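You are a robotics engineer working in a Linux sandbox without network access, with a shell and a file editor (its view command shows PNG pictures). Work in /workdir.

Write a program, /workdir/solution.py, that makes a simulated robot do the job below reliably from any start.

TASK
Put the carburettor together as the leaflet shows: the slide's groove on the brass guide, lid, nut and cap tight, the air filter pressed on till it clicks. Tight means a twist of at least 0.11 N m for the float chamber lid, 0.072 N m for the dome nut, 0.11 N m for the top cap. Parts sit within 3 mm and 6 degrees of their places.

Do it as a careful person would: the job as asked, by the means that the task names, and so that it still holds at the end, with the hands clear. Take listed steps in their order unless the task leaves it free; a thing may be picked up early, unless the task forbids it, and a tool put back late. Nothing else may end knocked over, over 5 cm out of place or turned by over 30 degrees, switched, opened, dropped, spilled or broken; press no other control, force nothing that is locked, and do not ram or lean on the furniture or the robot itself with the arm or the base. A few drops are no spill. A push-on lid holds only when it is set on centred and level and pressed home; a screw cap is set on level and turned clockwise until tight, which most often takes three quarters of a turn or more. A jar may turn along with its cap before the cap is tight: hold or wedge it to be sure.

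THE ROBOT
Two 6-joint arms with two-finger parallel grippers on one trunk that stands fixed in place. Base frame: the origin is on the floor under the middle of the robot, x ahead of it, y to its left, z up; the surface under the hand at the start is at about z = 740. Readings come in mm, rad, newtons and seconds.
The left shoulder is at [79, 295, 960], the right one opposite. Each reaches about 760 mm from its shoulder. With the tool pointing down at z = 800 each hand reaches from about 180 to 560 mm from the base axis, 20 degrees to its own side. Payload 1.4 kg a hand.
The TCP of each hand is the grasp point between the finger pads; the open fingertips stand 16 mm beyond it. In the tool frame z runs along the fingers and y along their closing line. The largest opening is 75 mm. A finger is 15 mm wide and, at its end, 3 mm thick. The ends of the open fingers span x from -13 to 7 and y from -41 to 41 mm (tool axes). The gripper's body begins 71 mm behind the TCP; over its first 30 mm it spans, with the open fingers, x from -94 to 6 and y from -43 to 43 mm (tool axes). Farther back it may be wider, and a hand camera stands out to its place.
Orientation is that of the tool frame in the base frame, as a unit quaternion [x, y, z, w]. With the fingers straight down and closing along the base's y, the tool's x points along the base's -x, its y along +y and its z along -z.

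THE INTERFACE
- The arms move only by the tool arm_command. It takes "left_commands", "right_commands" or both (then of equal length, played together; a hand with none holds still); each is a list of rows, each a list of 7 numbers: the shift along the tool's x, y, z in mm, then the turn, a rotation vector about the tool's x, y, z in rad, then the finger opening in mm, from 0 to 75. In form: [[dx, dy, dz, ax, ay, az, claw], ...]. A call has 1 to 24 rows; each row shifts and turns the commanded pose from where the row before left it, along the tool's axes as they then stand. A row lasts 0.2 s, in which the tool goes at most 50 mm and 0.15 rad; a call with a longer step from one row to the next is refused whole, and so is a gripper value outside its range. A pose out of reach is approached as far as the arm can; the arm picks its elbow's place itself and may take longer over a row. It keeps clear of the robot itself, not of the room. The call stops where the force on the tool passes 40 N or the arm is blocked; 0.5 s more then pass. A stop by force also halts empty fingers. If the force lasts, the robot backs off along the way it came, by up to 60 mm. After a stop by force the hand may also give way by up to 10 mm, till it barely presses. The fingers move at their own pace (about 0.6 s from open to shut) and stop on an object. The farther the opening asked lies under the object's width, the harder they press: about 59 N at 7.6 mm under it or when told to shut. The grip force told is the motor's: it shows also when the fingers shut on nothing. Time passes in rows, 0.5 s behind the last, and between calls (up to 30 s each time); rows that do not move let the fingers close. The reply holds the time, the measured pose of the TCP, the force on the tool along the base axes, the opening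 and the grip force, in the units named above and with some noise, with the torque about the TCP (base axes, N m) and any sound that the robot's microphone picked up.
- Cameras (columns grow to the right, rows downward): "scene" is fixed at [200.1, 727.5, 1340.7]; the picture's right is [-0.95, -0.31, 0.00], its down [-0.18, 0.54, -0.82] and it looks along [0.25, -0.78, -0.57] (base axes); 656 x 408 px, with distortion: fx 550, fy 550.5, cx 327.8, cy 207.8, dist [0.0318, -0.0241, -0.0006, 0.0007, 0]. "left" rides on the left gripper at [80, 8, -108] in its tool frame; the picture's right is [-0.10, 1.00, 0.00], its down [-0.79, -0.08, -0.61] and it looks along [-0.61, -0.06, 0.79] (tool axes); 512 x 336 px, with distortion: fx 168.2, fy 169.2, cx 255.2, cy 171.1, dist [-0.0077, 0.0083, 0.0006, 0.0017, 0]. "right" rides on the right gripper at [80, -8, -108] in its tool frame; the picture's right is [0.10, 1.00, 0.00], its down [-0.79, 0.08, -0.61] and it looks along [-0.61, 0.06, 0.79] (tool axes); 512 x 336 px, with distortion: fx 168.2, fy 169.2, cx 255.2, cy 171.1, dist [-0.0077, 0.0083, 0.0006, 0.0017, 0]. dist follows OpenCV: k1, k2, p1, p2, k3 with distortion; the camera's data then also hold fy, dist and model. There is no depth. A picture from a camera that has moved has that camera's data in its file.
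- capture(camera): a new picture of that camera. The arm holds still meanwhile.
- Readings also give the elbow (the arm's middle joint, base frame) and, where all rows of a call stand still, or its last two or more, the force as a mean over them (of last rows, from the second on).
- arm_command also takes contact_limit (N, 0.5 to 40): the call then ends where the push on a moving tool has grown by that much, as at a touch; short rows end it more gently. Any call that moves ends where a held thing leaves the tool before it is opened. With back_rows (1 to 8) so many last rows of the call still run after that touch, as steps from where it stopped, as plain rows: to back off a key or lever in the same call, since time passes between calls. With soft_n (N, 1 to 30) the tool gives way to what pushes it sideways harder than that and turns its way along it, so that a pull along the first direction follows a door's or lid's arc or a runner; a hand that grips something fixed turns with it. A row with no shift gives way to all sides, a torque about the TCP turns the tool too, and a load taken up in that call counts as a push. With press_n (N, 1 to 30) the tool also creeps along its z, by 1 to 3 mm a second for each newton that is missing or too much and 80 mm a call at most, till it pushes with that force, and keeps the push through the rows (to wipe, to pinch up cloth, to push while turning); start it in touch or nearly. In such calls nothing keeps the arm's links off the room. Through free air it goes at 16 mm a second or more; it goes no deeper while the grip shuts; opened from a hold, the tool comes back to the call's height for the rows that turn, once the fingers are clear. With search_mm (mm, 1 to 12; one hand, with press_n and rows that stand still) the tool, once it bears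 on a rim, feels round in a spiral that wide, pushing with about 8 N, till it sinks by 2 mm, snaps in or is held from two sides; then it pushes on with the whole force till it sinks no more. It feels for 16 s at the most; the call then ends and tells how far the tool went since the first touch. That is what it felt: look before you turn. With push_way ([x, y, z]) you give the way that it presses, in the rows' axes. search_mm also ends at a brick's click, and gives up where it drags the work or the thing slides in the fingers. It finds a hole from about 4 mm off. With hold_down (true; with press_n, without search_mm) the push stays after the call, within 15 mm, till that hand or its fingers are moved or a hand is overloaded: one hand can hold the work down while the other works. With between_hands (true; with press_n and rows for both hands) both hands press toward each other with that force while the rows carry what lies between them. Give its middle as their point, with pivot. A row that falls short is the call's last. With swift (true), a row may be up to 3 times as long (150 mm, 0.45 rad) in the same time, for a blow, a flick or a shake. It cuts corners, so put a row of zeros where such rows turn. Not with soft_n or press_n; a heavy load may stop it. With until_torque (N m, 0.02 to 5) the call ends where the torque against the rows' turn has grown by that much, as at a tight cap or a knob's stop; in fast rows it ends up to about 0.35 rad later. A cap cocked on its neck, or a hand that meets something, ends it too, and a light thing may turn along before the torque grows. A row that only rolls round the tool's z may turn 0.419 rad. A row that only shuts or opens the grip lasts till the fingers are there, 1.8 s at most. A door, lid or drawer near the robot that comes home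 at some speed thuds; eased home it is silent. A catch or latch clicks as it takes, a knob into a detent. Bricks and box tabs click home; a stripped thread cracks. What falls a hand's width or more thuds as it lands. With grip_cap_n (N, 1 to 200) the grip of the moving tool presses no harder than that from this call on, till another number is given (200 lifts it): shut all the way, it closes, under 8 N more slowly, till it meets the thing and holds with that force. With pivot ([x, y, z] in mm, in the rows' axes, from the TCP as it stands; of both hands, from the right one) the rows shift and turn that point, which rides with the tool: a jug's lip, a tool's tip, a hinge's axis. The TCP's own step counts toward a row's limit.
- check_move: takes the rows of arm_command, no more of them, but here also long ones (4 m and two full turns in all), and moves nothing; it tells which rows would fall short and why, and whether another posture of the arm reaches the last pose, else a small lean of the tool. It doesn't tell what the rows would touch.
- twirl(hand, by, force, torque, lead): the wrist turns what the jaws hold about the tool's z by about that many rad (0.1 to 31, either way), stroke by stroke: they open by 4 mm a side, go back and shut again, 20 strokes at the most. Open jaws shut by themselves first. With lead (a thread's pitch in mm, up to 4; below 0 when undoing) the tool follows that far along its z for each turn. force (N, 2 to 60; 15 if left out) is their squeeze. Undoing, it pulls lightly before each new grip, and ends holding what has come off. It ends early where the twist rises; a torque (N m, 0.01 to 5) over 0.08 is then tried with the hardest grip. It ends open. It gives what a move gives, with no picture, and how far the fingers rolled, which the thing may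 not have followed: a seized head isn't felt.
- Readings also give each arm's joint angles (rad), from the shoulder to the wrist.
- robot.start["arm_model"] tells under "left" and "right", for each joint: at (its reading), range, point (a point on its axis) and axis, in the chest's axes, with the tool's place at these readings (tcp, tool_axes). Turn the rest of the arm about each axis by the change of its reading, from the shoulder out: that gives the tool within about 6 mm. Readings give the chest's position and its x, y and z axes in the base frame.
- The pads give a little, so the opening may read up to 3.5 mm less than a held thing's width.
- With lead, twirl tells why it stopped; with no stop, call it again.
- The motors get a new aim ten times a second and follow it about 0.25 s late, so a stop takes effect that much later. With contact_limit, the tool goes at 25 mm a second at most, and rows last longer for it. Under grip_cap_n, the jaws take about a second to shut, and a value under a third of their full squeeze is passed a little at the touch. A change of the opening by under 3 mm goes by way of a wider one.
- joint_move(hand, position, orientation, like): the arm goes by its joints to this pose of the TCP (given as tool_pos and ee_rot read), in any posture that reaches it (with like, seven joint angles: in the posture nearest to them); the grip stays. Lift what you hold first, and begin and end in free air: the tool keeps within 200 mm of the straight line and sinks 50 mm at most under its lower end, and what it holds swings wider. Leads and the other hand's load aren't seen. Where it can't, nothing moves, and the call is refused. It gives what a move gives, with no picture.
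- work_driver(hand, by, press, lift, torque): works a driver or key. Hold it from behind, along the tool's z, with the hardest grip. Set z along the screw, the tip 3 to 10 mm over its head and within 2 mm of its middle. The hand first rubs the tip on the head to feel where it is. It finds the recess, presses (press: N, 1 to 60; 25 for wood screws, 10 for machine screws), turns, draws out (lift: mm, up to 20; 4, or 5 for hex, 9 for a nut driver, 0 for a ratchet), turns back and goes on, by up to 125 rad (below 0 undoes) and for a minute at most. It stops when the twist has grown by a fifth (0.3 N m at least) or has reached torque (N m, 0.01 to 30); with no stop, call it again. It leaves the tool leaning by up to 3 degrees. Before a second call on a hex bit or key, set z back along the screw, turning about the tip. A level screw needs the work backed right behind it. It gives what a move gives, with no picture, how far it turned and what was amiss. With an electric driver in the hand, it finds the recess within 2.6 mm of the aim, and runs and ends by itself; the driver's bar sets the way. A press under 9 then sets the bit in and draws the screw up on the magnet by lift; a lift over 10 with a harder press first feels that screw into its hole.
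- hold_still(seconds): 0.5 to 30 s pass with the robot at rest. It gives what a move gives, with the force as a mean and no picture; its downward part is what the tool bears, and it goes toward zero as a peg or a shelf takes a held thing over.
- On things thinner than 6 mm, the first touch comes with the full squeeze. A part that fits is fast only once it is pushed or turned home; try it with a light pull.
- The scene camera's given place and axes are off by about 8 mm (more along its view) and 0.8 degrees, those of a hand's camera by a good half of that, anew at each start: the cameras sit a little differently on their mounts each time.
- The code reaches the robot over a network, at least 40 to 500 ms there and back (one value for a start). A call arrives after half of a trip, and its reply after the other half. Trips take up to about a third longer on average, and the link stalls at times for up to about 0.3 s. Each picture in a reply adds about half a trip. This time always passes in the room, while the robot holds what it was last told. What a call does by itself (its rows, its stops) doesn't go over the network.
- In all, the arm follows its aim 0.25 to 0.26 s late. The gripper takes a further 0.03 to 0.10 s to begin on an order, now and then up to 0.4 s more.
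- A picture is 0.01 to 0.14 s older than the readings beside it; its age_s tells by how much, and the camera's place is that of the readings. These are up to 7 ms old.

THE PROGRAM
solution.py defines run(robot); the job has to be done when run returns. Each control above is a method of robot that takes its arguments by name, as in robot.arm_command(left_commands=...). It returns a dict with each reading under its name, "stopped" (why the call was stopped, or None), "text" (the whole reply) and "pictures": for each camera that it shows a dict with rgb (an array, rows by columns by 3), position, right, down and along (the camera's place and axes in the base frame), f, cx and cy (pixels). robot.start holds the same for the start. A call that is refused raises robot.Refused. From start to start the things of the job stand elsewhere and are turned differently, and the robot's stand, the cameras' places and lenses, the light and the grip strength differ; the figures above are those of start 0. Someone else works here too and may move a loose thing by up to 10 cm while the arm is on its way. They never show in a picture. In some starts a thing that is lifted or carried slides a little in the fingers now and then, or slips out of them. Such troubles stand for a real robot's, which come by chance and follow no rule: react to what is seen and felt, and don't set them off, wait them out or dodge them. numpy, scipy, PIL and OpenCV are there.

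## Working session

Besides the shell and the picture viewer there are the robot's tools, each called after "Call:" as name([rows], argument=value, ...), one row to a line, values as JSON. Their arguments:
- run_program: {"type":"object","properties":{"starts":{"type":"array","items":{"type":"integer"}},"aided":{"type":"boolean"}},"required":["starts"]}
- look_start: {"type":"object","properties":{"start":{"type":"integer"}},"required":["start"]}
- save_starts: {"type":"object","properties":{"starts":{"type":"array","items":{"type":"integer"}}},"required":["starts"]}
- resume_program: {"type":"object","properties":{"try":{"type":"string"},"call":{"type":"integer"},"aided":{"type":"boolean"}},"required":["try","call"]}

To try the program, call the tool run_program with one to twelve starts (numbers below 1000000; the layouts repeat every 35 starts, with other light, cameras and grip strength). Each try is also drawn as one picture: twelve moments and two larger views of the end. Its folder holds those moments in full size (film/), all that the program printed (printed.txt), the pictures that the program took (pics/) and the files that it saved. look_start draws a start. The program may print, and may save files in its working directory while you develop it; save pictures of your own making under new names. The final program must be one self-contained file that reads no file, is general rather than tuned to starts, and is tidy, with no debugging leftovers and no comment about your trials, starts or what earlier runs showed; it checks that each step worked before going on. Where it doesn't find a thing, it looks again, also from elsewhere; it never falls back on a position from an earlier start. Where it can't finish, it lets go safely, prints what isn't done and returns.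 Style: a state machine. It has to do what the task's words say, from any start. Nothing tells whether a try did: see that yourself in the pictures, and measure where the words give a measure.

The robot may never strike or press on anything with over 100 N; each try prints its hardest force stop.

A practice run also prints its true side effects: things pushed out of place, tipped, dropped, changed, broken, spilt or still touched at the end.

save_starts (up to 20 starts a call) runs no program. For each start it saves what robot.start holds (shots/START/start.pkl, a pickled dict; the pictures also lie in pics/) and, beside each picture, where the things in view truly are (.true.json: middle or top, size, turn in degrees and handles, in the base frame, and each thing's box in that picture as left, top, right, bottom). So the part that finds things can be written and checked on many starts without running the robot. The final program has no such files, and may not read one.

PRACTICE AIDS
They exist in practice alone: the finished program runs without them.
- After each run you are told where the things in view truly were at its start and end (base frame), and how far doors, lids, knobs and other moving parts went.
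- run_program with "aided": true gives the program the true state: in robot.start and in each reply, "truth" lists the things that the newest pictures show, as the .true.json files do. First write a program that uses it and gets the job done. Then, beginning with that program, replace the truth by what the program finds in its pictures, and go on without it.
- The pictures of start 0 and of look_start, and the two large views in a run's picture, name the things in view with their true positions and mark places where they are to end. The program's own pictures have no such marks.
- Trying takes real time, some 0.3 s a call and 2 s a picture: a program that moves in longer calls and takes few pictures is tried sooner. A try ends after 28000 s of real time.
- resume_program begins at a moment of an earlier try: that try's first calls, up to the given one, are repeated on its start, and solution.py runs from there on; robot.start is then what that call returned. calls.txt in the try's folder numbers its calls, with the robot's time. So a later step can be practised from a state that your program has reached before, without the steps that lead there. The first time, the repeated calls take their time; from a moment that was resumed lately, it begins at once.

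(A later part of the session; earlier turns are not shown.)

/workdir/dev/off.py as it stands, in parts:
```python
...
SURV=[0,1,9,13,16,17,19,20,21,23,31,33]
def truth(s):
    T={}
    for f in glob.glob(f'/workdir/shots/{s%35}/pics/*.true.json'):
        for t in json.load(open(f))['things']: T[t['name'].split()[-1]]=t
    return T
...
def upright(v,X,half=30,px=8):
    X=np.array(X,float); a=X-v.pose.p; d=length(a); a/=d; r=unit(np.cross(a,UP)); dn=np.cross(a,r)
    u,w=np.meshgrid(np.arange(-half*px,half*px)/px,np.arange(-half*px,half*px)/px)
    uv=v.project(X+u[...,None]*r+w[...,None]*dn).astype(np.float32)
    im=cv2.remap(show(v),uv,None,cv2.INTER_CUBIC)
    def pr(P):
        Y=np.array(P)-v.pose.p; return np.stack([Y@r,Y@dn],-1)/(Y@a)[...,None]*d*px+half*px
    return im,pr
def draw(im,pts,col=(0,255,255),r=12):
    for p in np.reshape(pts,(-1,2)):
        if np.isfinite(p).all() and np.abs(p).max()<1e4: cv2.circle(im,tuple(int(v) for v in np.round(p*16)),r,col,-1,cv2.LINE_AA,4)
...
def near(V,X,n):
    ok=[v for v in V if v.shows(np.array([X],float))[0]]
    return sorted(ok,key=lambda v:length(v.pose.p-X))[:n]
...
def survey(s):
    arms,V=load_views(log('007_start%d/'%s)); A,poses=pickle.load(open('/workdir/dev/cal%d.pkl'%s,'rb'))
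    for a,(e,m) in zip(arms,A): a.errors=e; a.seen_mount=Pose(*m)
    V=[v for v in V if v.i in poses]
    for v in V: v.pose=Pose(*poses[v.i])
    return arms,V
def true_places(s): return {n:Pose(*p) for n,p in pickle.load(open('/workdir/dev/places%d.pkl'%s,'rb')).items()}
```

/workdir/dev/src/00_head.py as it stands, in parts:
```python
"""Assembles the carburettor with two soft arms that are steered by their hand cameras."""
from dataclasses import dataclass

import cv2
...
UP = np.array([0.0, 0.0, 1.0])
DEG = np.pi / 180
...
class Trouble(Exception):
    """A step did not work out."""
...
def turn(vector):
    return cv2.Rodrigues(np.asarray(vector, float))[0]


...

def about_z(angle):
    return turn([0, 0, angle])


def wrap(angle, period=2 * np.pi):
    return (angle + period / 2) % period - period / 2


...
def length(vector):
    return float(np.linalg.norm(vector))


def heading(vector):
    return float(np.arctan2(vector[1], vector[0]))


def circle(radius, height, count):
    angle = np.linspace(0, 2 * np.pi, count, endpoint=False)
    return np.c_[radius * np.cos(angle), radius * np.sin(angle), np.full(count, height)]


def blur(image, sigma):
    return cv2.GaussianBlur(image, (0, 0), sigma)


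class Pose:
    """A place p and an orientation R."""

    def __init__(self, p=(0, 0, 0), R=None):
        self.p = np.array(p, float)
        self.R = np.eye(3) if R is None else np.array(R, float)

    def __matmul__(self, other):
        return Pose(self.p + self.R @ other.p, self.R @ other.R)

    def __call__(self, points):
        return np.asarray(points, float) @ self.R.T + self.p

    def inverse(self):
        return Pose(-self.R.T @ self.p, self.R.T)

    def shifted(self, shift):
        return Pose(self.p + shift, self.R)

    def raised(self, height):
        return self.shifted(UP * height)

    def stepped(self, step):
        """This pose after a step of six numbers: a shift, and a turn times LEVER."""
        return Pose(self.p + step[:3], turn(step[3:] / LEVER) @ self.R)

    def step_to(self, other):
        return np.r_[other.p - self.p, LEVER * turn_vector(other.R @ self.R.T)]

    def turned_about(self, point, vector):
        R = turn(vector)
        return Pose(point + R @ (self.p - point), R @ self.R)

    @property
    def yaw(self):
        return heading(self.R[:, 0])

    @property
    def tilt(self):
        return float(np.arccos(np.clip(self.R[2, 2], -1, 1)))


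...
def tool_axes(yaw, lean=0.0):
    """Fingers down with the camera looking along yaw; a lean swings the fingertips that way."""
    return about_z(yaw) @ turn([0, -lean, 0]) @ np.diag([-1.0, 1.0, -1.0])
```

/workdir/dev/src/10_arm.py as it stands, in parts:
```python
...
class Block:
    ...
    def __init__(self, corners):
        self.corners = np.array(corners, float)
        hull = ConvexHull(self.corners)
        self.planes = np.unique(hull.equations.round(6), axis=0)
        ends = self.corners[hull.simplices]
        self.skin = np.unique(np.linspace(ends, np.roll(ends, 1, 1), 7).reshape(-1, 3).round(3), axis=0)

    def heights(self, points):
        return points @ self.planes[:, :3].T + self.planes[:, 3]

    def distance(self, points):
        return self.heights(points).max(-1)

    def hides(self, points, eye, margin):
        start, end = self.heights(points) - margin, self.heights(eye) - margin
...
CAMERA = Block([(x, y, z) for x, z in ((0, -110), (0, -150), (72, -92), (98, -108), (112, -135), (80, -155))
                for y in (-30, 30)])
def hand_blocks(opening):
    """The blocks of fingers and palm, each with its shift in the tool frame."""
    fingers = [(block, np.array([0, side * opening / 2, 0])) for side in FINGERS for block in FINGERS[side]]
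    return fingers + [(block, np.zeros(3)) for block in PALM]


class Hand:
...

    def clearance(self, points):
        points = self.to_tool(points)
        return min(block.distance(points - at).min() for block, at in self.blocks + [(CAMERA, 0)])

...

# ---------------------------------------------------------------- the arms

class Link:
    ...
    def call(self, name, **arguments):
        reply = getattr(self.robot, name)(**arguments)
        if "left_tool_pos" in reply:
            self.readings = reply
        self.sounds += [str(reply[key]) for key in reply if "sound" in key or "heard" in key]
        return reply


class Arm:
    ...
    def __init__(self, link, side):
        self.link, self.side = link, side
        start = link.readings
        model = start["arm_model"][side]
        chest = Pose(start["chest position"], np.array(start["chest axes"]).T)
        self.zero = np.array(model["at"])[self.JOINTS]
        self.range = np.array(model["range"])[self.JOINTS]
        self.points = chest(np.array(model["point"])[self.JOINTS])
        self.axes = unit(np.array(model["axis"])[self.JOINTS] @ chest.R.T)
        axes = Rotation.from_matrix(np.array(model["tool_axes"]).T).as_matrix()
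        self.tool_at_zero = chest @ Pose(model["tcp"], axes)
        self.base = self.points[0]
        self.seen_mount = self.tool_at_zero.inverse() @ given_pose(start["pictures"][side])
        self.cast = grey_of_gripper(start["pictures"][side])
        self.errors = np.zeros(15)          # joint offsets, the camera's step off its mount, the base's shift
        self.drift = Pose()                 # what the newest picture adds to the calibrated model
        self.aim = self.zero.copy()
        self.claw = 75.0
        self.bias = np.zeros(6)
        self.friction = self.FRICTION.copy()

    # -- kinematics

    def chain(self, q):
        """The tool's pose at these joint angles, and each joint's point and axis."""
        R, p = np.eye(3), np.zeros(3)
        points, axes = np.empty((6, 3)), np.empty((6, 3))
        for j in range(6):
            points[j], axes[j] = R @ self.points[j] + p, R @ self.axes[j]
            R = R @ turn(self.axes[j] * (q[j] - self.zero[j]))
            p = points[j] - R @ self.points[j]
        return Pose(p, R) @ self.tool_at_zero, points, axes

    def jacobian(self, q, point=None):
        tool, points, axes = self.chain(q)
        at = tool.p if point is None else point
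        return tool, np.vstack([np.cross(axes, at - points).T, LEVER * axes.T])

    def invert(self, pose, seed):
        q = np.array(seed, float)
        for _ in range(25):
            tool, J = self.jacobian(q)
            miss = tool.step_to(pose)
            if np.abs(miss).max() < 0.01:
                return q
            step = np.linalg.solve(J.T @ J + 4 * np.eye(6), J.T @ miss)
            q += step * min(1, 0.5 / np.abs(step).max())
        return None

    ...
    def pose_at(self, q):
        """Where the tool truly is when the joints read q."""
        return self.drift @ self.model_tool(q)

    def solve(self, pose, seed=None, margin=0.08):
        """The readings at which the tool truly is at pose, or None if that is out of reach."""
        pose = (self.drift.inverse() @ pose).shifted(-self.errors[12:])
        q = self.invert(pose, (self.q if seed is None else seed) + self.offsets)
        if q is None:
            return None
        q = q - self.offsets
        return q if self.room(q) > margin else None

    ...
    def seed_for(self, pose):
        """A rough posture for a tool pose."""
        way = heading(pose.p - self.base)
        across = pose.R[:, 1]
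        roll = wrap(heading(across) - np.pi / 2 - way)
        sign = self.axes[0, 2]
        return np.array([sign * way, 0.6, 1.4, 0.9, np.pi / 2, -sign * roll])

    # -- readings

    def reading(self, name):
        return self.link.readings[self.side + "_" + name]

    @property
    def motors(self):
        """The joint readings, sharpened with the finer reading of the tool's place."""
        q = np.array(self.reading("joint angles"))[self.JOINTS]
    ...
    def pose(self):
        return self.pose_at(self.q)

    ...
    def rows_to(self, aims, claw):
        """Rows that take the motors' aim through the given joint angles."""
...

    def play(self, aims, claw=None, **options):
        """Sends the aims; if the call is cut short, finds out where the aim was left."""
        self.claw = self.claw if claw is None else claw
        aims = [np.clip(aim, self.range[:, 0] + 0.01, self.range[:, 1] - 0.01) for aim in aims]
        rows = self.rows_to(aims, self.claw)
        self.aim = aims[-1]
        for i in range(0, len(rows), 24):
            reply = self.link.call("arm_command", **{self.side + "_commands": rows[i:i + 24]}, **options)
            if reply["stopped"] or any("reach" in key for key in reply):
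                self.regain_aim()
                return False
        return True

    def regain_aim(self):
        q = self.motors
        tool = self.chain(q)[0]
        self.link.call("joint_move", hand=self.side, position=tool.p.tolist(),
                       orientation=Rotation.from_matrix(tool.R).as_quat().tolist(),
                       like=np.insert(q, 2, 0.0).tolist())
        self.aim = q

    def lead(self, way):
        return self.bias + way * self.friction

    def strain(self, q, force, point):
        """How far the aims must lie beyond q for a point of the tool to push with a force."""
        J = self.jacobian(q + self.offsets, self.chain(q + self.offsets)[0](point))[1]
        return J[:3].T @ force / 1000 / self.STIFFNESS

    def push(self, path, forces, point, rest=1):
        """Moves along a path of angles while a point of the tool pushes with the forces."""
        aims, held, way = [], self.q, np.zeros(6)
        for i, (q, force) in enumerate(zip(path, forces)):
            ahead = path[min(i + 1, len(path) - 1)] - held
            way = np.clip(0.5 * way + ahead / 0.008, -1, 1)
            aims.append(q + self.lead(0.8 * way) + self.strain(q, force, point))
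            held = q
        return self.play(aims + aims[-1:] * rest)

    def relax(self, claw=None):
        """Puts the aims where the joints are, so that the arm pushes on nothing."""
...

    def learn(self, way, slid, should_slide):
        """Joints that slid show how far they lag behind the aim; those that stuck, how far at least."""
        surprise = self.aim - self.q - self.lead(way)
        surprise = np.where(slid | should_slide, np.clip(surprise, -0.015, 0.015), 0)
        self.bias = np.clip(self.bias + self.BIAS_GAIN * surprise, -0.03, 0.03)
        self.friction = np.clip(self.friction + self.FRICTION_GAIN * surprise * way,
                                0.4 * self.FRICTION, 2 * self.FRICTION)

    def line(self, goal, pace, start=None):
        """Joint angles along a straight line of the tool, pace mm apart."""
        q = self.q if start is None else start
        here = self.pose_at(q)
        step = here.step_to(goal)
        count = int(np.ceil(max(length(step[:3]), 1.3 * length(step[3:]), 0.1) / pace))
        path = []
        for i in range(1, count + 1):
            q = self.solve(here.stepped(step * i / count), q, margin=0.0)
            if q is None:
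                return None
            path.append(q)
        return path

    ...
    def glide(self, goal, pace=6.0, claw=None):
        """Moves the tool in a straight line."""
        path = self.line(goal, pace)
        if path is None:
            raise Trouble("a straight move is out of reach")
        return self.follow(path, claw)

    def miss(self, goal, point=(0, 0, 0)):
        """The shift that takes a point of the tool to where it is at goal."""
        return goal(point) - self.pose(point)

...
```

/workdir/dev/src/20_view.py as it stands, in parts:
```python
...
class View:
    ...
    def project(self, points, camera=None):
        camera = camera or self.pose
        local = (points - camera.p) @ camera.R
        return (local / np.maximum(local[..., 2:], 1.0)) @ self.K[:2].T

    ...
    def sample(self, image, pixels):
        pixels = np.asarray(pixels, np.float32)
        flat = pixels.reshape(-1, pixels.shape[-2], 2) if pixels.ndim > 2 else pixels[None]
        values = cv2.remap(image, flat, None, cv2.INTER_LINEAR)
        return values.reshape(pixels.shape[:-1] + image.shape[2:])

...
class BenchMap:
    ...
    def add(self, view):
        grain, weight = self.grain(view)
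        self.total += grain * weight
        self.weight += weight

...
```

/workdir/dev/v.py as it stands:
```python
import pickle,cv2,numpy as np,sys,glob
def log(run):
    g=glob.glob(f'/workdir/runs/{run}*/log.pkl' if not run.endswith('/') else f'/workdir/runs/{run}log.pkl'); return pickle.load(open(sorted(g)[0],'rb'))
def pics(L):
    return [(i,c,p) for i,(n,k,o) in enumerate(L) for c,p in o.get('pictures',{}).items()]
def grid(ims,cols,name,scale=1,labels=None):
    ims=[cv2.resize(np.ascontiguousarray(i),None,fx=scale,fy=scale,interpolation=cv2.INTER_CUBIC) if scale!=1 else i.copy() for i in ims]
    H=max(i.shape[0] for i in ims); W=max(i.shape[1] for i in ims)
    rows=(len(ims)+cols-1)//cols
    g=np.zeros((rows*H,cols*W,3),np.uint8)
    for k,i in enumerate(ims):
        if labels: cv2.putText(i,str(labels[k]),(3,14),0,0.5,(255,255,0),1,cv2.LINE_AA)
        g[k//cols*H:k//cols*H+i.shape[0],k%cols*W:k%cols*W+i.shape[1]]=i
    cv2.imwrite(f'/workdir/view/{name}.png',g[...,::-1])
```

View /workdir/view/a.png

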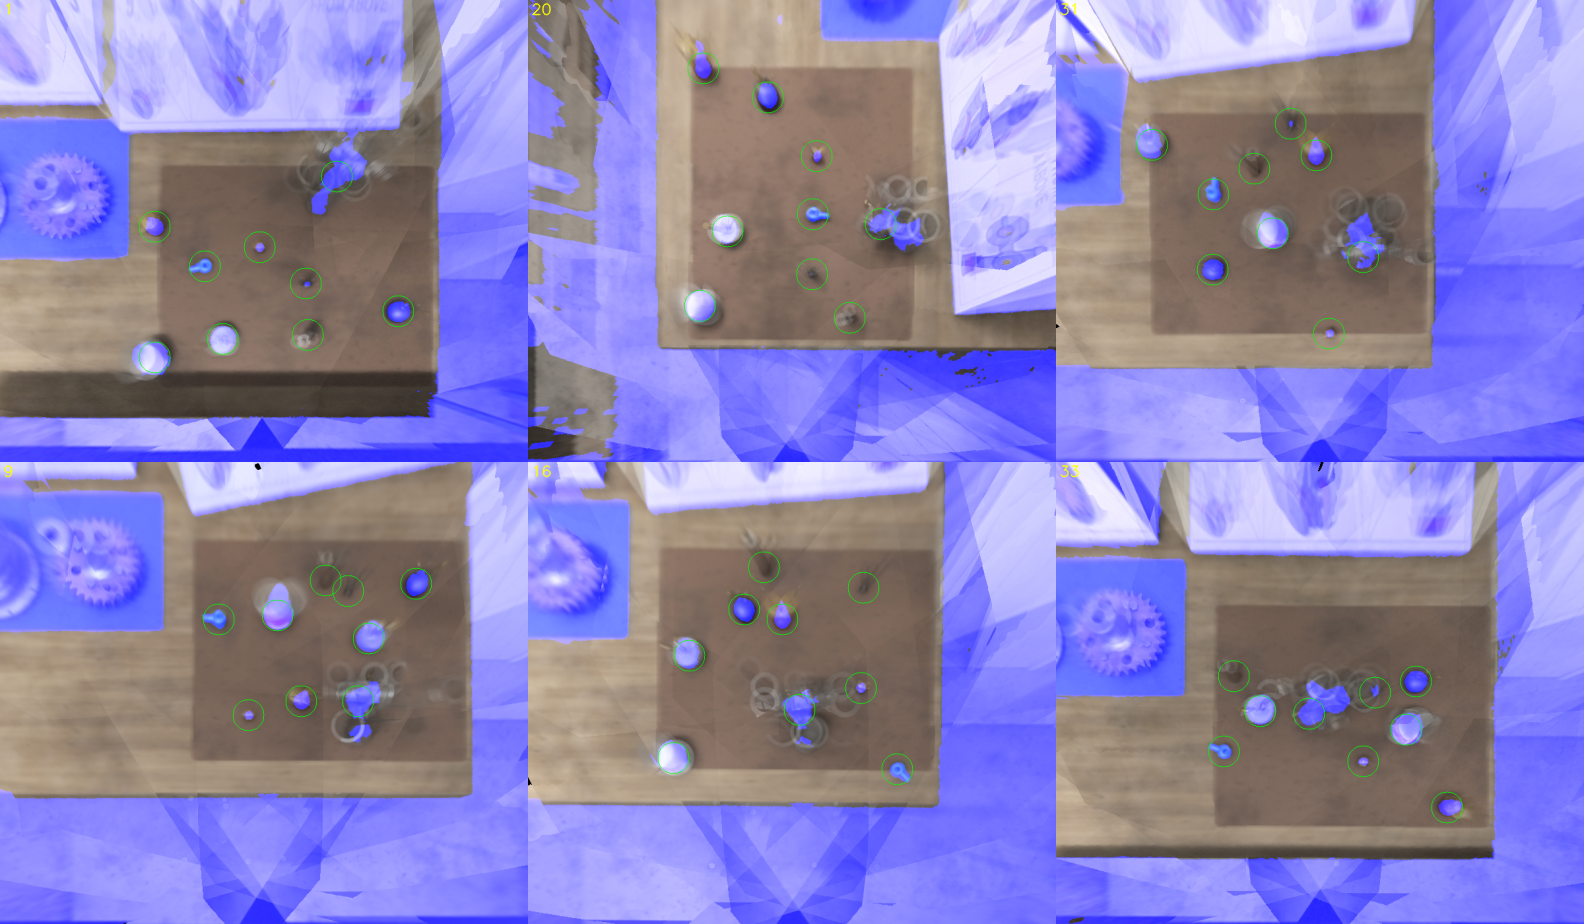

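```bash
cd /workdir/dev; python - <<'E'
from off import *
z={}
for s in range(35):
    T=truth(s)
    for n,t in T.items(): z.setdefault(n,set()).add((t['foot_top_z'][0],t['foot_top_z'][1],round(t['tilt'])))
print(z)
ims=[];lab=[]
for s in SURV[:8]:
    arms,V=survey(s); P=true_places(s)['slide']; T=truth(s)['slide']; P=Pose(P.p,about_z(T['yaw']*DEG))
    for v in near(V,P.p+[0,0,20],4):
        im,pr=upright(v,P.p+[0,0,17],24,4); im=np.clip(im*1.6,0,255).astype(np.uint8); draw(im,pr(P([[11,0,30],[11,0,0]])),r=24); ims.append(im); lab.append('%d d%d a%d'%(s,length(v.pose.p-P.p),wrap(heading(v.pose.p-P.p)-P.yaw)/DEG))
grid(ims,8,'a',labels=lab)
E
```

```text
{'body': {(740.0, 816.0, 0)}, 'float': {(740.0, 776.0, 0)}, 'union': {(740.0, 751.0, 0)}, 'slide': {(740.0, 774.0, 0)}, 'spring': {(740.0, 770.0, 0)}, 'lid': {(740.0, 774.0, 0)}, 'nut': {(740.0, 756.0, 0)}, 'cap': {(740.0, 769.0, 0)}, 'filter': {(740.0, 768.0, 0)}, 'sprocket': {(740.0, 782.0, 0)}, 'hub': {(740.0, 796.0, 0)}, 'leaflet': {(740.0, 1005.0, 0)}}
```

View /workdir/view/a.png

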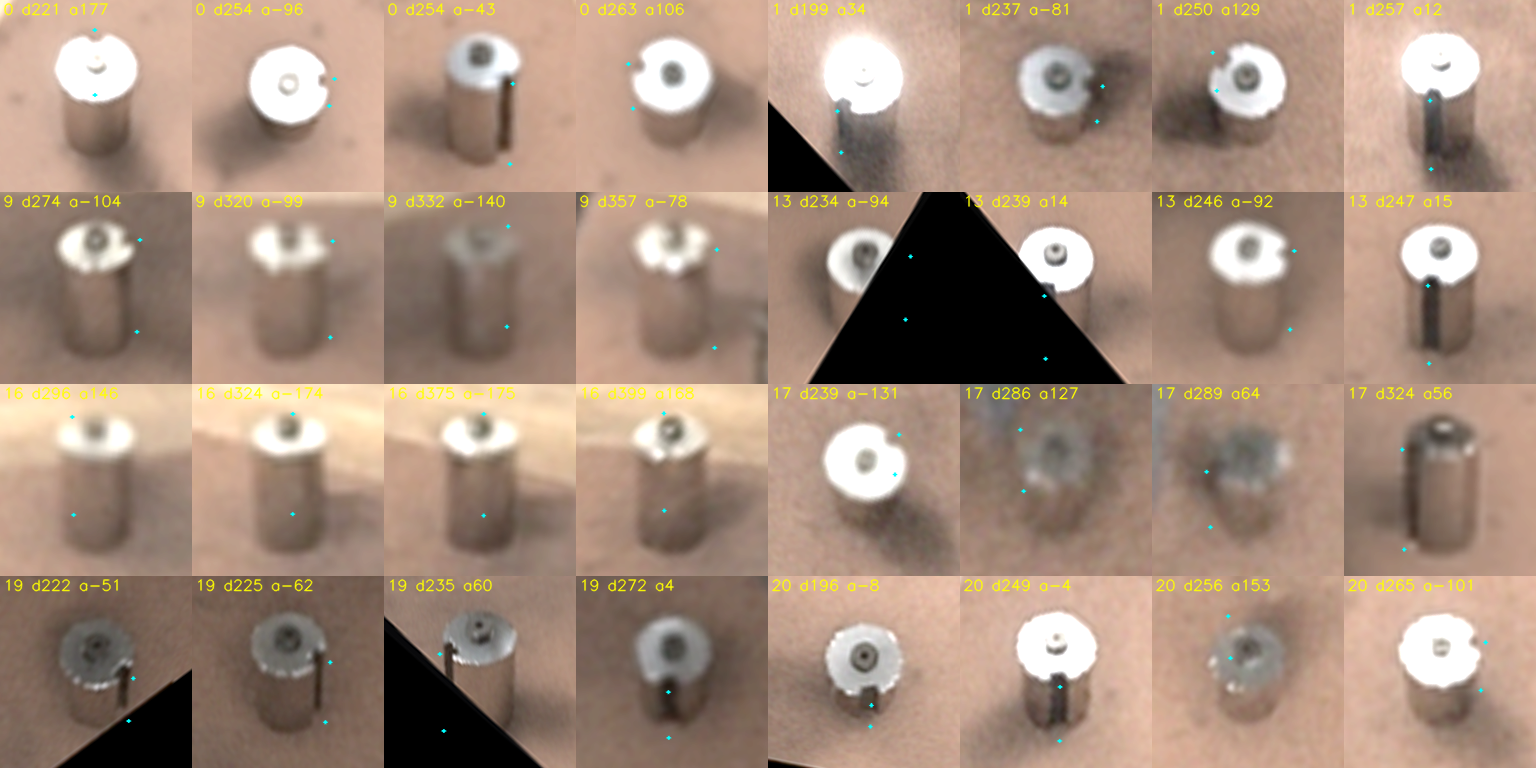

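```bash
cd /workdir/dev; python - <<'E'
from off import *
np.set_printoptions(precision=4)
for s in (0,9):
  arms,V=survey(s)
  for a in arms:
    print(a.side,a.zero,'\n',a.range.T)
    R=about_z(-heading(np.cross(a.axes[1],UP))); print(np.c_[(a.points-a.base)@R.T,a.axes@R.T]); T=a.tool_at_zero.inverse(); print(T(a.points[3:]),a.axes[3:]@T.R.T)
    break
for s in range(35):
    t=truth(s).get('leaflet')
    if t: print(s,t)
E
```

```text
left [0.23   0.1653 1.6696 1.3081 1.5778 0.2257] 
 [[-2.5831 -1.5359  0.0349 -1.5359  0.0349 -2.0595]
 [ 3.0194  2.0595  3.0543  1.5359  3.1067  2.0595]]
[[  0.       0.       0.       0.       0.      -1.    ]
 [ 20.0352  -0.0311  40.9      0.       1.       0.    ]
 [ 63.4783  -0.0221 301.3      0.       1.       0.    ]
 [315.6221  -0.0113 295.2      0.       1.       0.    ]
 [354.9653  -0.0383 221.2      1.      -0.      -0.0015]
 [315.4563   0.258  185.9      0.0015  -0.007    1.    ]]
[[ -44.126     0.5242 -240.2987]
 [ -82.459    -8.8398 -166.361 ]
 [ -44.0154    0.0368 -130.9994]] [[-0.2238  0.9746  0.007 ]
 [-0.9746 -0.2238 -0.    ]
 [-0.     -0.     -1.    ]]
left [0.7608 0.2786 1.5216 1.3254 1.5745 0.7503] 
 [[-2.5831 -1.5359  0.0349 -1.5359  0.0349 -2.0595]
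 [ 3.0194  2.0595  3.0543  1.5359  3.1067  2.0595]]
[[  0.       0.       0.       0.       0.      -1.    ]
 [ 20.0172   0.0038  40.9     -0.       1.       0.    ]
 [ 92.5862  -0.0799 294.7     -0.       1.       0.    ]
 [344.8172  -0.0466 297.5     -0.       1.       0.    ]
 [385.4897   0.016  224.1      0.9999   0.       0.016 ]
 [346.5897   0.1221 188.2     -0.016   -0.0036   0.9999]]
[[ -44.1951    0.1392 -240.3063]
 [ -72.9424  -26.9379 -166.2642]
 [ -44.0551   -0.0414 -130.992 ]] [[-0.6818  0.7315  0.0036]
 [-0.7315 -0.6818  0.    ]
 [-0.     -0.     -1.    ]]
1 {'name': 'carburettor leaflet', 'centre': [683.0, 8.0, 873.0], 'size': [420.0, 193.0, 265.0], 'yaw': -89.0, 'tilt': 0, 'foot_top_z': [740.0, 1005.0], 'box': [123, 187, 288, 313]}
2 {'name': 'carburettor leaflet', 'centre': [707.0, -8.0, 873.0], 'size': [420.0, 193.0, 265.0], 'yaw': -89.0, 'tilt': 0, 'foot_top_z': [740.0, 1005.0], 'box': [132, 198, 287, 322]}
3 {'name': 'carburettor leaflet', 'centre': [676.0, 26.0, 873.0], 'size': [420.0, 193.0, 265.0], 'yaw': -83.0, 'tilt': 0, 'foot_top_z': [740.0, 1005.0], 'box': [113, 177, 282, 344]}
13 {'name': 'wheel hub leaflet', 'centre': [724.0, 455.0, 873.0], 'size': [420.0, 193.0, 265.0], 'yaw': -90.0, 'tilt': 0, 'foot_top_z': [740.0, 1005.0], 'box': [219, 215, 411, 345]}
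15 {'name': 'carburettor leaflet', 'centre': [735.0, 60.0, 873.0], 'size': [420.0, 193.0, 265.0], 'yaw': -94.0, 'tilt': 0, 'foot_top_z': [740.0, 1005.0], 'box': [141, 198, 301, 332]}
19 {'name': 'carburettor leaflet', 'centre': [645.0, -43.0, 873.0], 'size': [420.0, 193.0, 265.0], 'yaw': -90.0, 'tilt': 0, 'foot_top_z': [740.0, 1005.0], 'box': [154, 195, 348, 343]}
20 {'name': 'carburettor leaflet', 'centre': [546.0, -331.0, 873.0], 'size': [420.0, 193.0, 265.0], 'yaw': -176.0, 'tilt': 0, 'foot_top_z': [740.0, 1005.0], 'box': [-23, 125, 155, 351]}
21 {'name': 'carburettor leaflet', 'centre': [642.0, -66.0, 873.0], 'size': [420.0, 193.0, 265.0], 'yaw': -89.0, 'tilt': 0, 'foot_top_z': [740.0, 1005.0], 'box': [163, 196, 354, 343]}
24 {'name': 'carburettor leaflet', 'centre': [693.0, -52.0, 873.0], 'size': [420.0, 193.0, 265.0], 'yaw': -89.0, 'tilt': 0, 'foot_top_z': [740.0, 1005.0], 'box': [162, 210, 341, 343]}
28 {'name': 'carburettor leaflet', 'centre': [698.0, 1.0, 873.0], 'size': [420.0, 193.0, 265.0], 'yaw': -97.0, 'tilt': 0, 'foot_top_z': [740.0, 1005.0], 'box': [167, 197, 339, 326]}
29 {'name': 'carburettor leaflet', 'centre': [723.0, 77.0, 873.0], 'size': [420.0, 193.0, 265.0], 'yaw': -89.0, 'tilt': 0, 'foot_top_z': [740.0, 1005.0], 'box': [140, 193, 302, 328]}
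34 {'name': 'carburettor leaflet', 'centre': [662.0, -17.0, 873.0], 'size': [420.0, 193.0, 265.0], 'yaw': -93.0, 'tilt': 0, 'foot_top_z': [740.0, 1005.0], 'box': [150, 199, 331, 343]}
```

```bash
cd /workdir/dev; python - <<'E'
from off import *
ims=[];lab=[]
for s in SURV:
    arms,V=survey(s); PL=true_places(s); P=PL['spring']; W=near(V,P.p+[0,0,15],2); out=[]
    for v in W:
        im,pr=upright(v,P.p+[0,0,15],24,4); im=np.clip(im*1.5,0,255).astype(np.uint8); ims.append(im); lab.append('%d d%d'%(s,length(v.pose.p-P.p)))
        pts=np.vstack([P(circle(3,z,6)) for z in(8,16,24)]); ar=np.vstack([P(circle(12,z,8)) for z in(8,16,24)])
        f=lambda X:np.median(np.c_[v.sample(v.red,v.project(X)),v.sample(v.yellow,v.project(X)),v.sample(v.light,v.project(X))],0)
        out+=[f(pts),f(ar)]
    print(s,*out)
grid(ims,8,'a',labels=lab)
E
```

```text
0 [0.09 0.08 4.14] [0.26 0.18 4.23] [0.11 0.1  3.58] [0.17 0.13 3.6 ]
1 [0.06 0.07 3.21] [0.24 0.15 3.83] [0.08 0.09 3.6 ] [0.26 0.17 4.16]
9 [0.09 0.1  3.82] [0.22 0.15 3.93] [0.14 0.11 4.05] [0.22 0.15 4.13]
13 [0.11 0.1  3.54] [0.23 0.15 4.45] [0.09 0.09 3.97] [0.23 0.15 4.2 ]
16 [0.12 0.11 3.71] [0.23 0.16 3.9 ] [0.17 0.13 3.95] [0.26 0.17 4.19]
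17 [0.1  0.11 3.58] [0.19 0.14 3.76] [0.12 0.1  3.7 ] [0.21 0.14 3.85]
19 [0.12 0.1  3.38] [0.25 0.16 4.17] [0.07 0.08 4.18] [0.13 0.12 4.09]
20 [0.1  0.09 4.17] [0.22 0.14 4.48] [0.11 0.13 3.53] [0.24 0.16 4.43]
21 [0.07 0.08 3.91] [0.24 0.15 4.24] [0.1  0.1  3.88] [0.23 0.15 4.28]
23 [0.09 0.08 3.81] [0.23 0.15 4.25] [0.07 0.09 4.04] [0.18 0.13 4.06]
31 [0.13 0.13 3.84] [0.17 0.16 4.02] [0.12 0.12 4.03] [0.17 0.16 4.23]
33 [0.09 0.09 3.98] [0.23 0.15 4.19] [0.08 0.08 3.66] [0.22 0.16 3.73]
```

View /workdir/view/a.png

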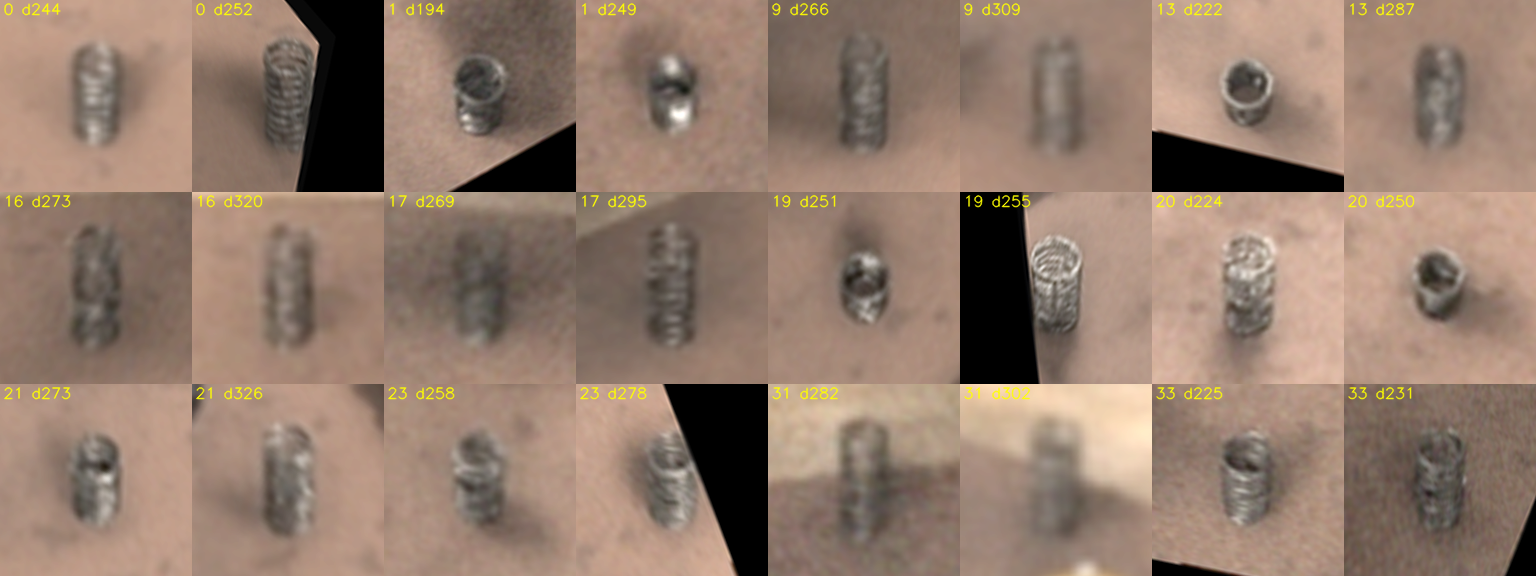

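```bash
cd /workdir/dev; cp -r src src_old; python - <<'E'
import re
p='src/00_head.py'; s=open(p).read()
s=s.replace('from dataclasses import dataclass\n','from dataclasses import dataclass, field\nfrom enum import Enum, auto\n')
s=s.replace('''def about_z(angle):
    return turn([0, 0, angle])
''','''def about_z(angle):
    """The rotation about the vertical by one angle, or by each of many."""
    cosine, sine, zero = np.cos(angle), np.sin(angle), np.zeros(np.shape(angle))
    return np.moveaxis([[cosine, -sine, zero], [sine, cosine, zero], [zero, zero, zero + 1]], (0, 1), (-2, -1))
''')
a=s.index('class Pose:'); b=s.index('    def inverse(self):')
s=s[:a]+'''class Pose:
    """A place p and an orientation R, or a row of them."""

    def __init__(self, p=(0, 0, 0), R=None):
        self.p = np.array(p, float)
        self.R = np.eye(3) if R is None else np.array(R, float)

    def __matmul__(self, other):
        return Pose(self.p + (self.R @ other.p[..., None])[..., 0], self.R @ other.R)

    def __call__(self, points):
        return np.asarray(points, float) @ np.swapaxes(self.R, -1, -2) + (self.p[:, None] if self.p.ndim > 1 else self.p)

    def __getitem__(self, index):
        return Pose(self.p[index], self.R[index])

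'''+s[b:]
s=s.replace('''        return self.shifted(UP * height)
''','''        return self.shifted(np.multiply.outer(height, UP))
''')
s=s.replace('''def blur(image''','''def disc(radius):
    return cv2.getStructuringElement(cv2.MORPH_ELLIPSE, (2 * radius + 1,) * 2)


def blur(image''')
open(p,'w').write(s)

p='src/10_arm.py'; s=open(p).read()
a=s.index("        ends = self.corners[hull.simplices]"); b=s.index("    def heights(self, points):")
s=s[:a]+'''        faces = []
        for face in self.corners[hull.simplices]:
            count = int(np.linalg.norm(face - np.roll(face, 1, 0), axis=1).max() / 4) + 1
            shares = [(i, j, count - i - j) for i in range(count + 1) for j in range(count + 1 - i)]
            faces.append(np.array(shares) @ face / count)
        points = np.vstack(faces)
        self.skin = np.vstack([self.corners, points[np.unique(points // 9, axis=0, return_index=True)[1]]])

'''+s[b:]
s=s.replace('''    def distance(self, points):
        return self.heights(points).max(-1)

''','')
a=s.index("    def clearance(self, points):"); b=s.index("# ---------------------------------------------------------------- the arms")
s=s[:a].rstrip()+'''


def hand_skin(opening):
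    return np.vstack([block.skin + at for block, at in hand_blocks(opening) + [(CAMERA, 0)]])


'''+s[b:]
s=s.replace('''        self.base = self.points[0]
''','''        self.base = self.points[0]
        self.measure_links()
''')
s=s.replace('''        self.friction = self.FRICTION.copy()

    # -- kinematics
''','''        self.friction = self.FRICTION.copy()
        self.burden = 0.0                   # N that the hand carries

    # -- kinematics

    def measure_links(self):
        """The links as complex numbers in the arm's upright plane, for working out postures."""
        wrist = self.points[5] + self.axes[5] * (self.axes[5] @ (self.points[4] - self.points[5]))
        self.wrist, self.way = self.tool_at_zero.inverse()(wrist), heading(wrist - self.base)
        flatten = about_z(self.way) @ [1, 0, 1j]
        self.links = np.diff(np.vstack([self.points[:4], wrist]), axis=0) @ flatten
        self.hinge = self.axes[4] @ flatten
''')
a=s.index("    def invert(self, pose, seed):"); b=s.index("    @property\n    def offsets")
s=s[:a]+'''    def postures(self, poses):
        """The readings at which the tool truly is at a pose, or at each of many."""
        poses = (self.drift.inverse() @ poses).shifted(-self.errors[12:])
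        wrist = poses.p + poses.R @ self.wrist - self.base
        way = np.arctan2(wrist[..., 1], wrist[..., 0])
        R = about_z(-way) @ poses.R
        hinge = np.exp(1j * np.arctan2(R[..., 0, 2], -R[..., 2, 2]))
        shoulder, upper, fore, last = self.links
        span = np.hypot(wrist[..., 0], wrist[..., 1]) + 1j * wrist[..., 2] - shoulder - last * hinge / self.hinge
        cosine = (abs(upper) ** 2 + abs(span) ** 2 - abs(fore) ** 2) / (2 * abs(upper) * abs(span))
        elbow = abs(upper) * np.exp(1j * (np.angle(span) + np.arccos(np.clip(cosine, -1, 1))))
        pitch = -np.angle([elbow / upper, (span - elbow) / fore, hinge / self.hinge])
        across = -hinge.real[..., None] * R[..., 0, :] - hinge.imag[..., None] * R[..., 2, :]
        turns = np.stack([self.way - way, pitch[0], pitch[1] - pitch[0], pitch[2] - pitch[1]], -1)
        wrists = np.stack([np.arccos(-R[..., 1, 2]), np.arctan2(across[..., 1], across[..., 0])], -1)
        return np.concatenate([self.zero[:4] + turns, wrists], -1) - self.offsets

'''+s[b:]
a=s.index("    def solve(self, pose"); b=s.index("    # -- readings")
s=s[:a]+'''    def solve(self, pose):
        """The exact readings for a pose."""
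        q = self.postures(pose)
        if self.room(q) < 0:
            raise Trouble("a pose is out of reach")
        J = self.drift.R @ self.jacobian(q + self.offsets)[1].reshape(2, 3, 6)
        return q + np.linalg.solve(J.reshape(6, 6), self.pose_at(q).step_to(pose))

    def room(self, q):
        """How far the joints are from their ends and the elbow from stretching out."""
        return np.minimum(np.minimum(q - self.range[:, 0], self.range[:, 1] - q).min(-1), q[..., 2] - 0.45)

    def effort(self, poses):
        """How awkward poses are for the arm; endless where it has no room left."""
        q = self.postures(poses)
        room = self.room(q)
        effort = 0.1 * q[..., 5] ** 2 + 0.3 * (q[..., 4] - np.pi / 2) ** 2 + np.maximum(1.2 - q[..., 2], 0)
        return np.where(room > 0.06, effort + 4 * np.maximum(0.2 - room, 0), np.inf)

    def bulk(self, q):
        """Balls (centre and radius) that hold the forearm and the hand."""
        tool, points, _ = self.chain(q)
        hand = tool([(-44, 0, -165), (-44, 0, -85), (70, 0, -125), (-12, 0, -25)])
        return np.vstack([np.linspace(points[2], points[3], 4), hand]), np.array([50, 50, 50, 70, 60, 62, 50, 42])

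'''+s[b:]
a=s.index("    def play(self, aims"); b=s.index("    def learn(self")
s=s[:a]+'''    def play(self, aims, claw=None, **options):
        """Sends the aims; a call that is cut short is trouble."""
        self.claw = self.claw if claw is None else claw
        aims = [np.clip(aim, self.range[:, 0] + 0.01, self.range[:, 1] - 0.01) for aim in aims]
        rows = self.rows_to(aims, self.claw)
        self.aim = aims[-1]
        for i in range(0, len(rows), 24):
            self.heed(self.link.call("arm_command", **{self.side + "_commands": rows[i:i + 24]}, **options))

    def heed(self, reply):
        fault = reply["stopped"] or next((reply[key] for key in reply if "reach" in key), None)
        if fault:
            self.regain_aim()
            raise Trouble(f"the {self.side} arm stopped: {fault}")

    def regain_aim(self):
        """Gives the motors a known aim again, where they stand."""
        self.aim = self.motors
        tool = self.chain(self.aim)[0]
        try:
            self.link.call("joint_move", hand=self.side, position=tool.p.tolist(),
                           orientation=Rotation.from_matrix(tool.R).as_quat().tolist(),
                           like=np.insert(self.aim, 2, 0.0).tolist())
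        except self.link.robot.Refused:
            pass

    def lead(self, q, way):
        """How far the aims must lie beyond q for the joints to move that way."""
        return self.bias + way * self.friction + self.strain(q, UP * self.burden)

    def strain(self, q, force, point=None):
        """How far the aims must lie beyond q for the tool to push with a force at a point."""
        point = None if point is None else self.drift.inverse()(point) - self.errors[12:]
        return self.jacobian(q + self.offsets, point)[1][:3].T @ force / 1000 / self.STIFFNESS

    def push(self, path, forces, point):
        """Moves along a path of angles while the tool pushes with the forces at a point."""
        aims, held, way = [], self.q, np.zeros(6)
        for i, (q, force) in enumerate(zip(path, forces)):
            ahead = path[min(i + 1, len(path) - 1)] - held
            way = np.clip(0.5 * way + ahead / 0.008, -1, 1)
            aims.append(q + self.lead(q, 0.8 * way) + self.strain(q, force, point))
            held = q
        self.play(aims + aims[-1:])

    def relax(self):
        """Puts the aims where the joints are, so that the arm pushes on nothing."""
        aim = self.q + self.lead(self.q, 0)
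        self.play([(self.aim + aim) / 2, aim])

    def follow(self, path, claw=None, free=True):
        """Moves the joints along a path of angles, the aim leading each joint the way it goes.

        In free air it also learns how far the aims have to lead."""
        held = since = self.q
        aim, way, aims = self.aim, np.zeros(6), []
        for i, q in enumerate(path):
            ahead = path[min(i + 2, len(path) - 1)] - held
            new = np.where(np.abs(ahead) > 0.003, np.sign(ahead), way)
            if i == 0:
                aims.append(np.where(new != 0, held + self.lead(held, 0.8 * new), aim))
            since, way = np.where(new != way, held, since), new
            held = np.where((q - held) * way > 0, q, held)
            aim = np.where(way != 0, held + self.lead(held, way), aim)
            aims.append(aim)
        self.play(aims + aims[-1:], claw)
        if free:
            self.learn(way, (self.q - since) * way > 0.006, np.abs(held - since) > 0.006)

'''+s[b:]
s=s.replace("surprise = self.aim - self.q - self.lead(way)","surprise = self.aim - self.q - self.lead(self.q, way)")
a=s.index("    def line(self, goal"); b=s.index("    def miss(self")
s=s[:a]+'''    def glide(self, goal, pace=6.0, free=True):
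        """Moves the tool in a straight line, by pace mm a row."""
        here = self.pose
        step = here.step_to(goal)
        count = int(max(length(step[:3]), 1.3 * length(step[3:])) / pace) + 1
        self.follow([self.solve(here.stepped(step * (i + 1) / count)) for i in range(count)], free=free)

    def arc(self, centre, angle):
        """Joint angles that take the tool round an upright axis."""
        here, count = self.pose, int(abs(angle) / 0.11) + 1
        return [self.solve(here.turned_about(centre, UP * angle * (i + 1) / count)) for i in range(count)]

    def lower(self, depth):
        """Lowers the tool straight down, but not far against a hindrance; returns the depth that is missing."""
        start, asked, sunk = self.pose, 0.0, 0.0
        while sunk < depth - 0.7 and asked < sunk + 7:
            asked = max(asked, sunk) + np.clip(depth + 0.5 - max(asked, sunk), 2.5, 4)
            self.glide(start.raised(-asked), 2.5, free=False)
            sunk = start.p[2] - self.pose.p[2]
        return depth - sunk

'''+s[b:]
open(p,'w').write(s)
E
sed -n '/def miss/,$p' src/10_arm.py | head -60; python - <<'E'
import sys; sys.path.insert(0,'/workdir/dev')
from off import *
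arms,V=survey(9); print(len(hand_skin(40)))
for a in arms:
    rng=np.random.default_rng(0); e=[];f=[]
    for i in range(300):
        q=np.array([0,.6,1.5,.7,1.57,0])+rng.uniform(-1,1,6)*[1,.5,.7,.7,.8,1.9]; P=a.pose_at(q); e.append(np.abs(a.postures(P)-q).max()); f.append(np.abs(a.solve(P)-q).max())
    print(max(e),max(f))
t=time.time(); [a.solve(P) for i in range(100)]; print(time.time()-t)
Ps=Pose(np.tile(P.p,(5000,1)),tool_axes(np.linspace(0,6,5000),.3)); t=time.time(); print(np.isfinite(a.effort(Ps)).mean(),time.time()-t)
E
```

```text
    def miss(self, goal, point=(0, 0, 0)):
        """The shift that takes a point of the tool to where it is at goal."""
        return goal(point) - self.pose(point)

    def trim(self, goal, allowed, point=(0, 0, 0), spare=None, tries=8):
        """Nudges single joints till a point of the tool is at its goal.

        allowed: the miss that may remain along and about the base axes (mm and degrees).
        spare: a joint that stays as it is and will take up its share of the miss later."""
        scale = np.array(allowed, float) * [1, 1, 1, DEG * LEVER, DEG * LEVER, DEG * LEVER]
        for attempt in range(tries + 1):
            q, pose = self.q, self.pose
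            miss = np.r_[self.miss(goal, point), pose.step_to(goal)[3:]]
            J = self.jacobian(q + self.offsets, self.chain(q + self.offsets)[0](point))[1]
            if spare is not None:
                keep = np.eye(6) - np.outer(J[:, spare], J[:3, spare] @ np.eye(3, 6)) / length(J[:3, spare]) ** 2
                miss, J = keep @ miss, keep @ J
            miss, J = miss / scale, J / scale[:, None]
            if np.abs(miss).max() < 1 or attempt == tries:
                return np.abs(miss).max() < 1
            best = (np.inf, None)
            for choice in np.mgrid[(slice(2),) * 6].reshape(6, -1).T[1:].astype(bool):
                if spare is None or not choice[spare]:
                    A = J[:, choice]
                    step = np.zeros(6)
                    step[choice] = np.linalg.solve(A.T @ A + 20 * np.eye(choice.sum()), A.T @ miss)
                    noise = ((A * self.SCATTER[choice]) ** 2).sum()
                    cost = ((miss - J @ step) ** 4).sum() ** 0.5 + 0.4 * noise + 0.02 * choice.sum()
                    best = min(best, (cost, step), key=lambda option: option[0])
            self.nudge(best[1])

    def nudge(self, step):
        """Turns joints by small angles; a step too small to break a joint loose starts with one back."""
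        q = self.q
        small = (step != 0) & (np.abs(step) < 0.008)
        back = q + np.where(small, step, 0) + small * 0.014 * np.sign(self.jacobian(q)[1][2] + 1e-9)
        goal = q + step
        count = int(np.abs(step).max() / 0.04) + 2
        self.follow([back] * (3 * small.any()) + list(np.linspace(back, goal, count + 1)[1:]))

    def grip(self, claw, **options):
        self.play([self.aim] * 2, claw, **options)


1559
0.0001875251831711111 3.3102079521896144e-08Traceback (most recent call last):
  File "<stdin>", line 7, in <module>
  File "/workdir/dev/src/10_arm.py", line 179, in solve
    raise Trouble("a pose is out of reach")
off.Trouble: a pose is out of reach
```

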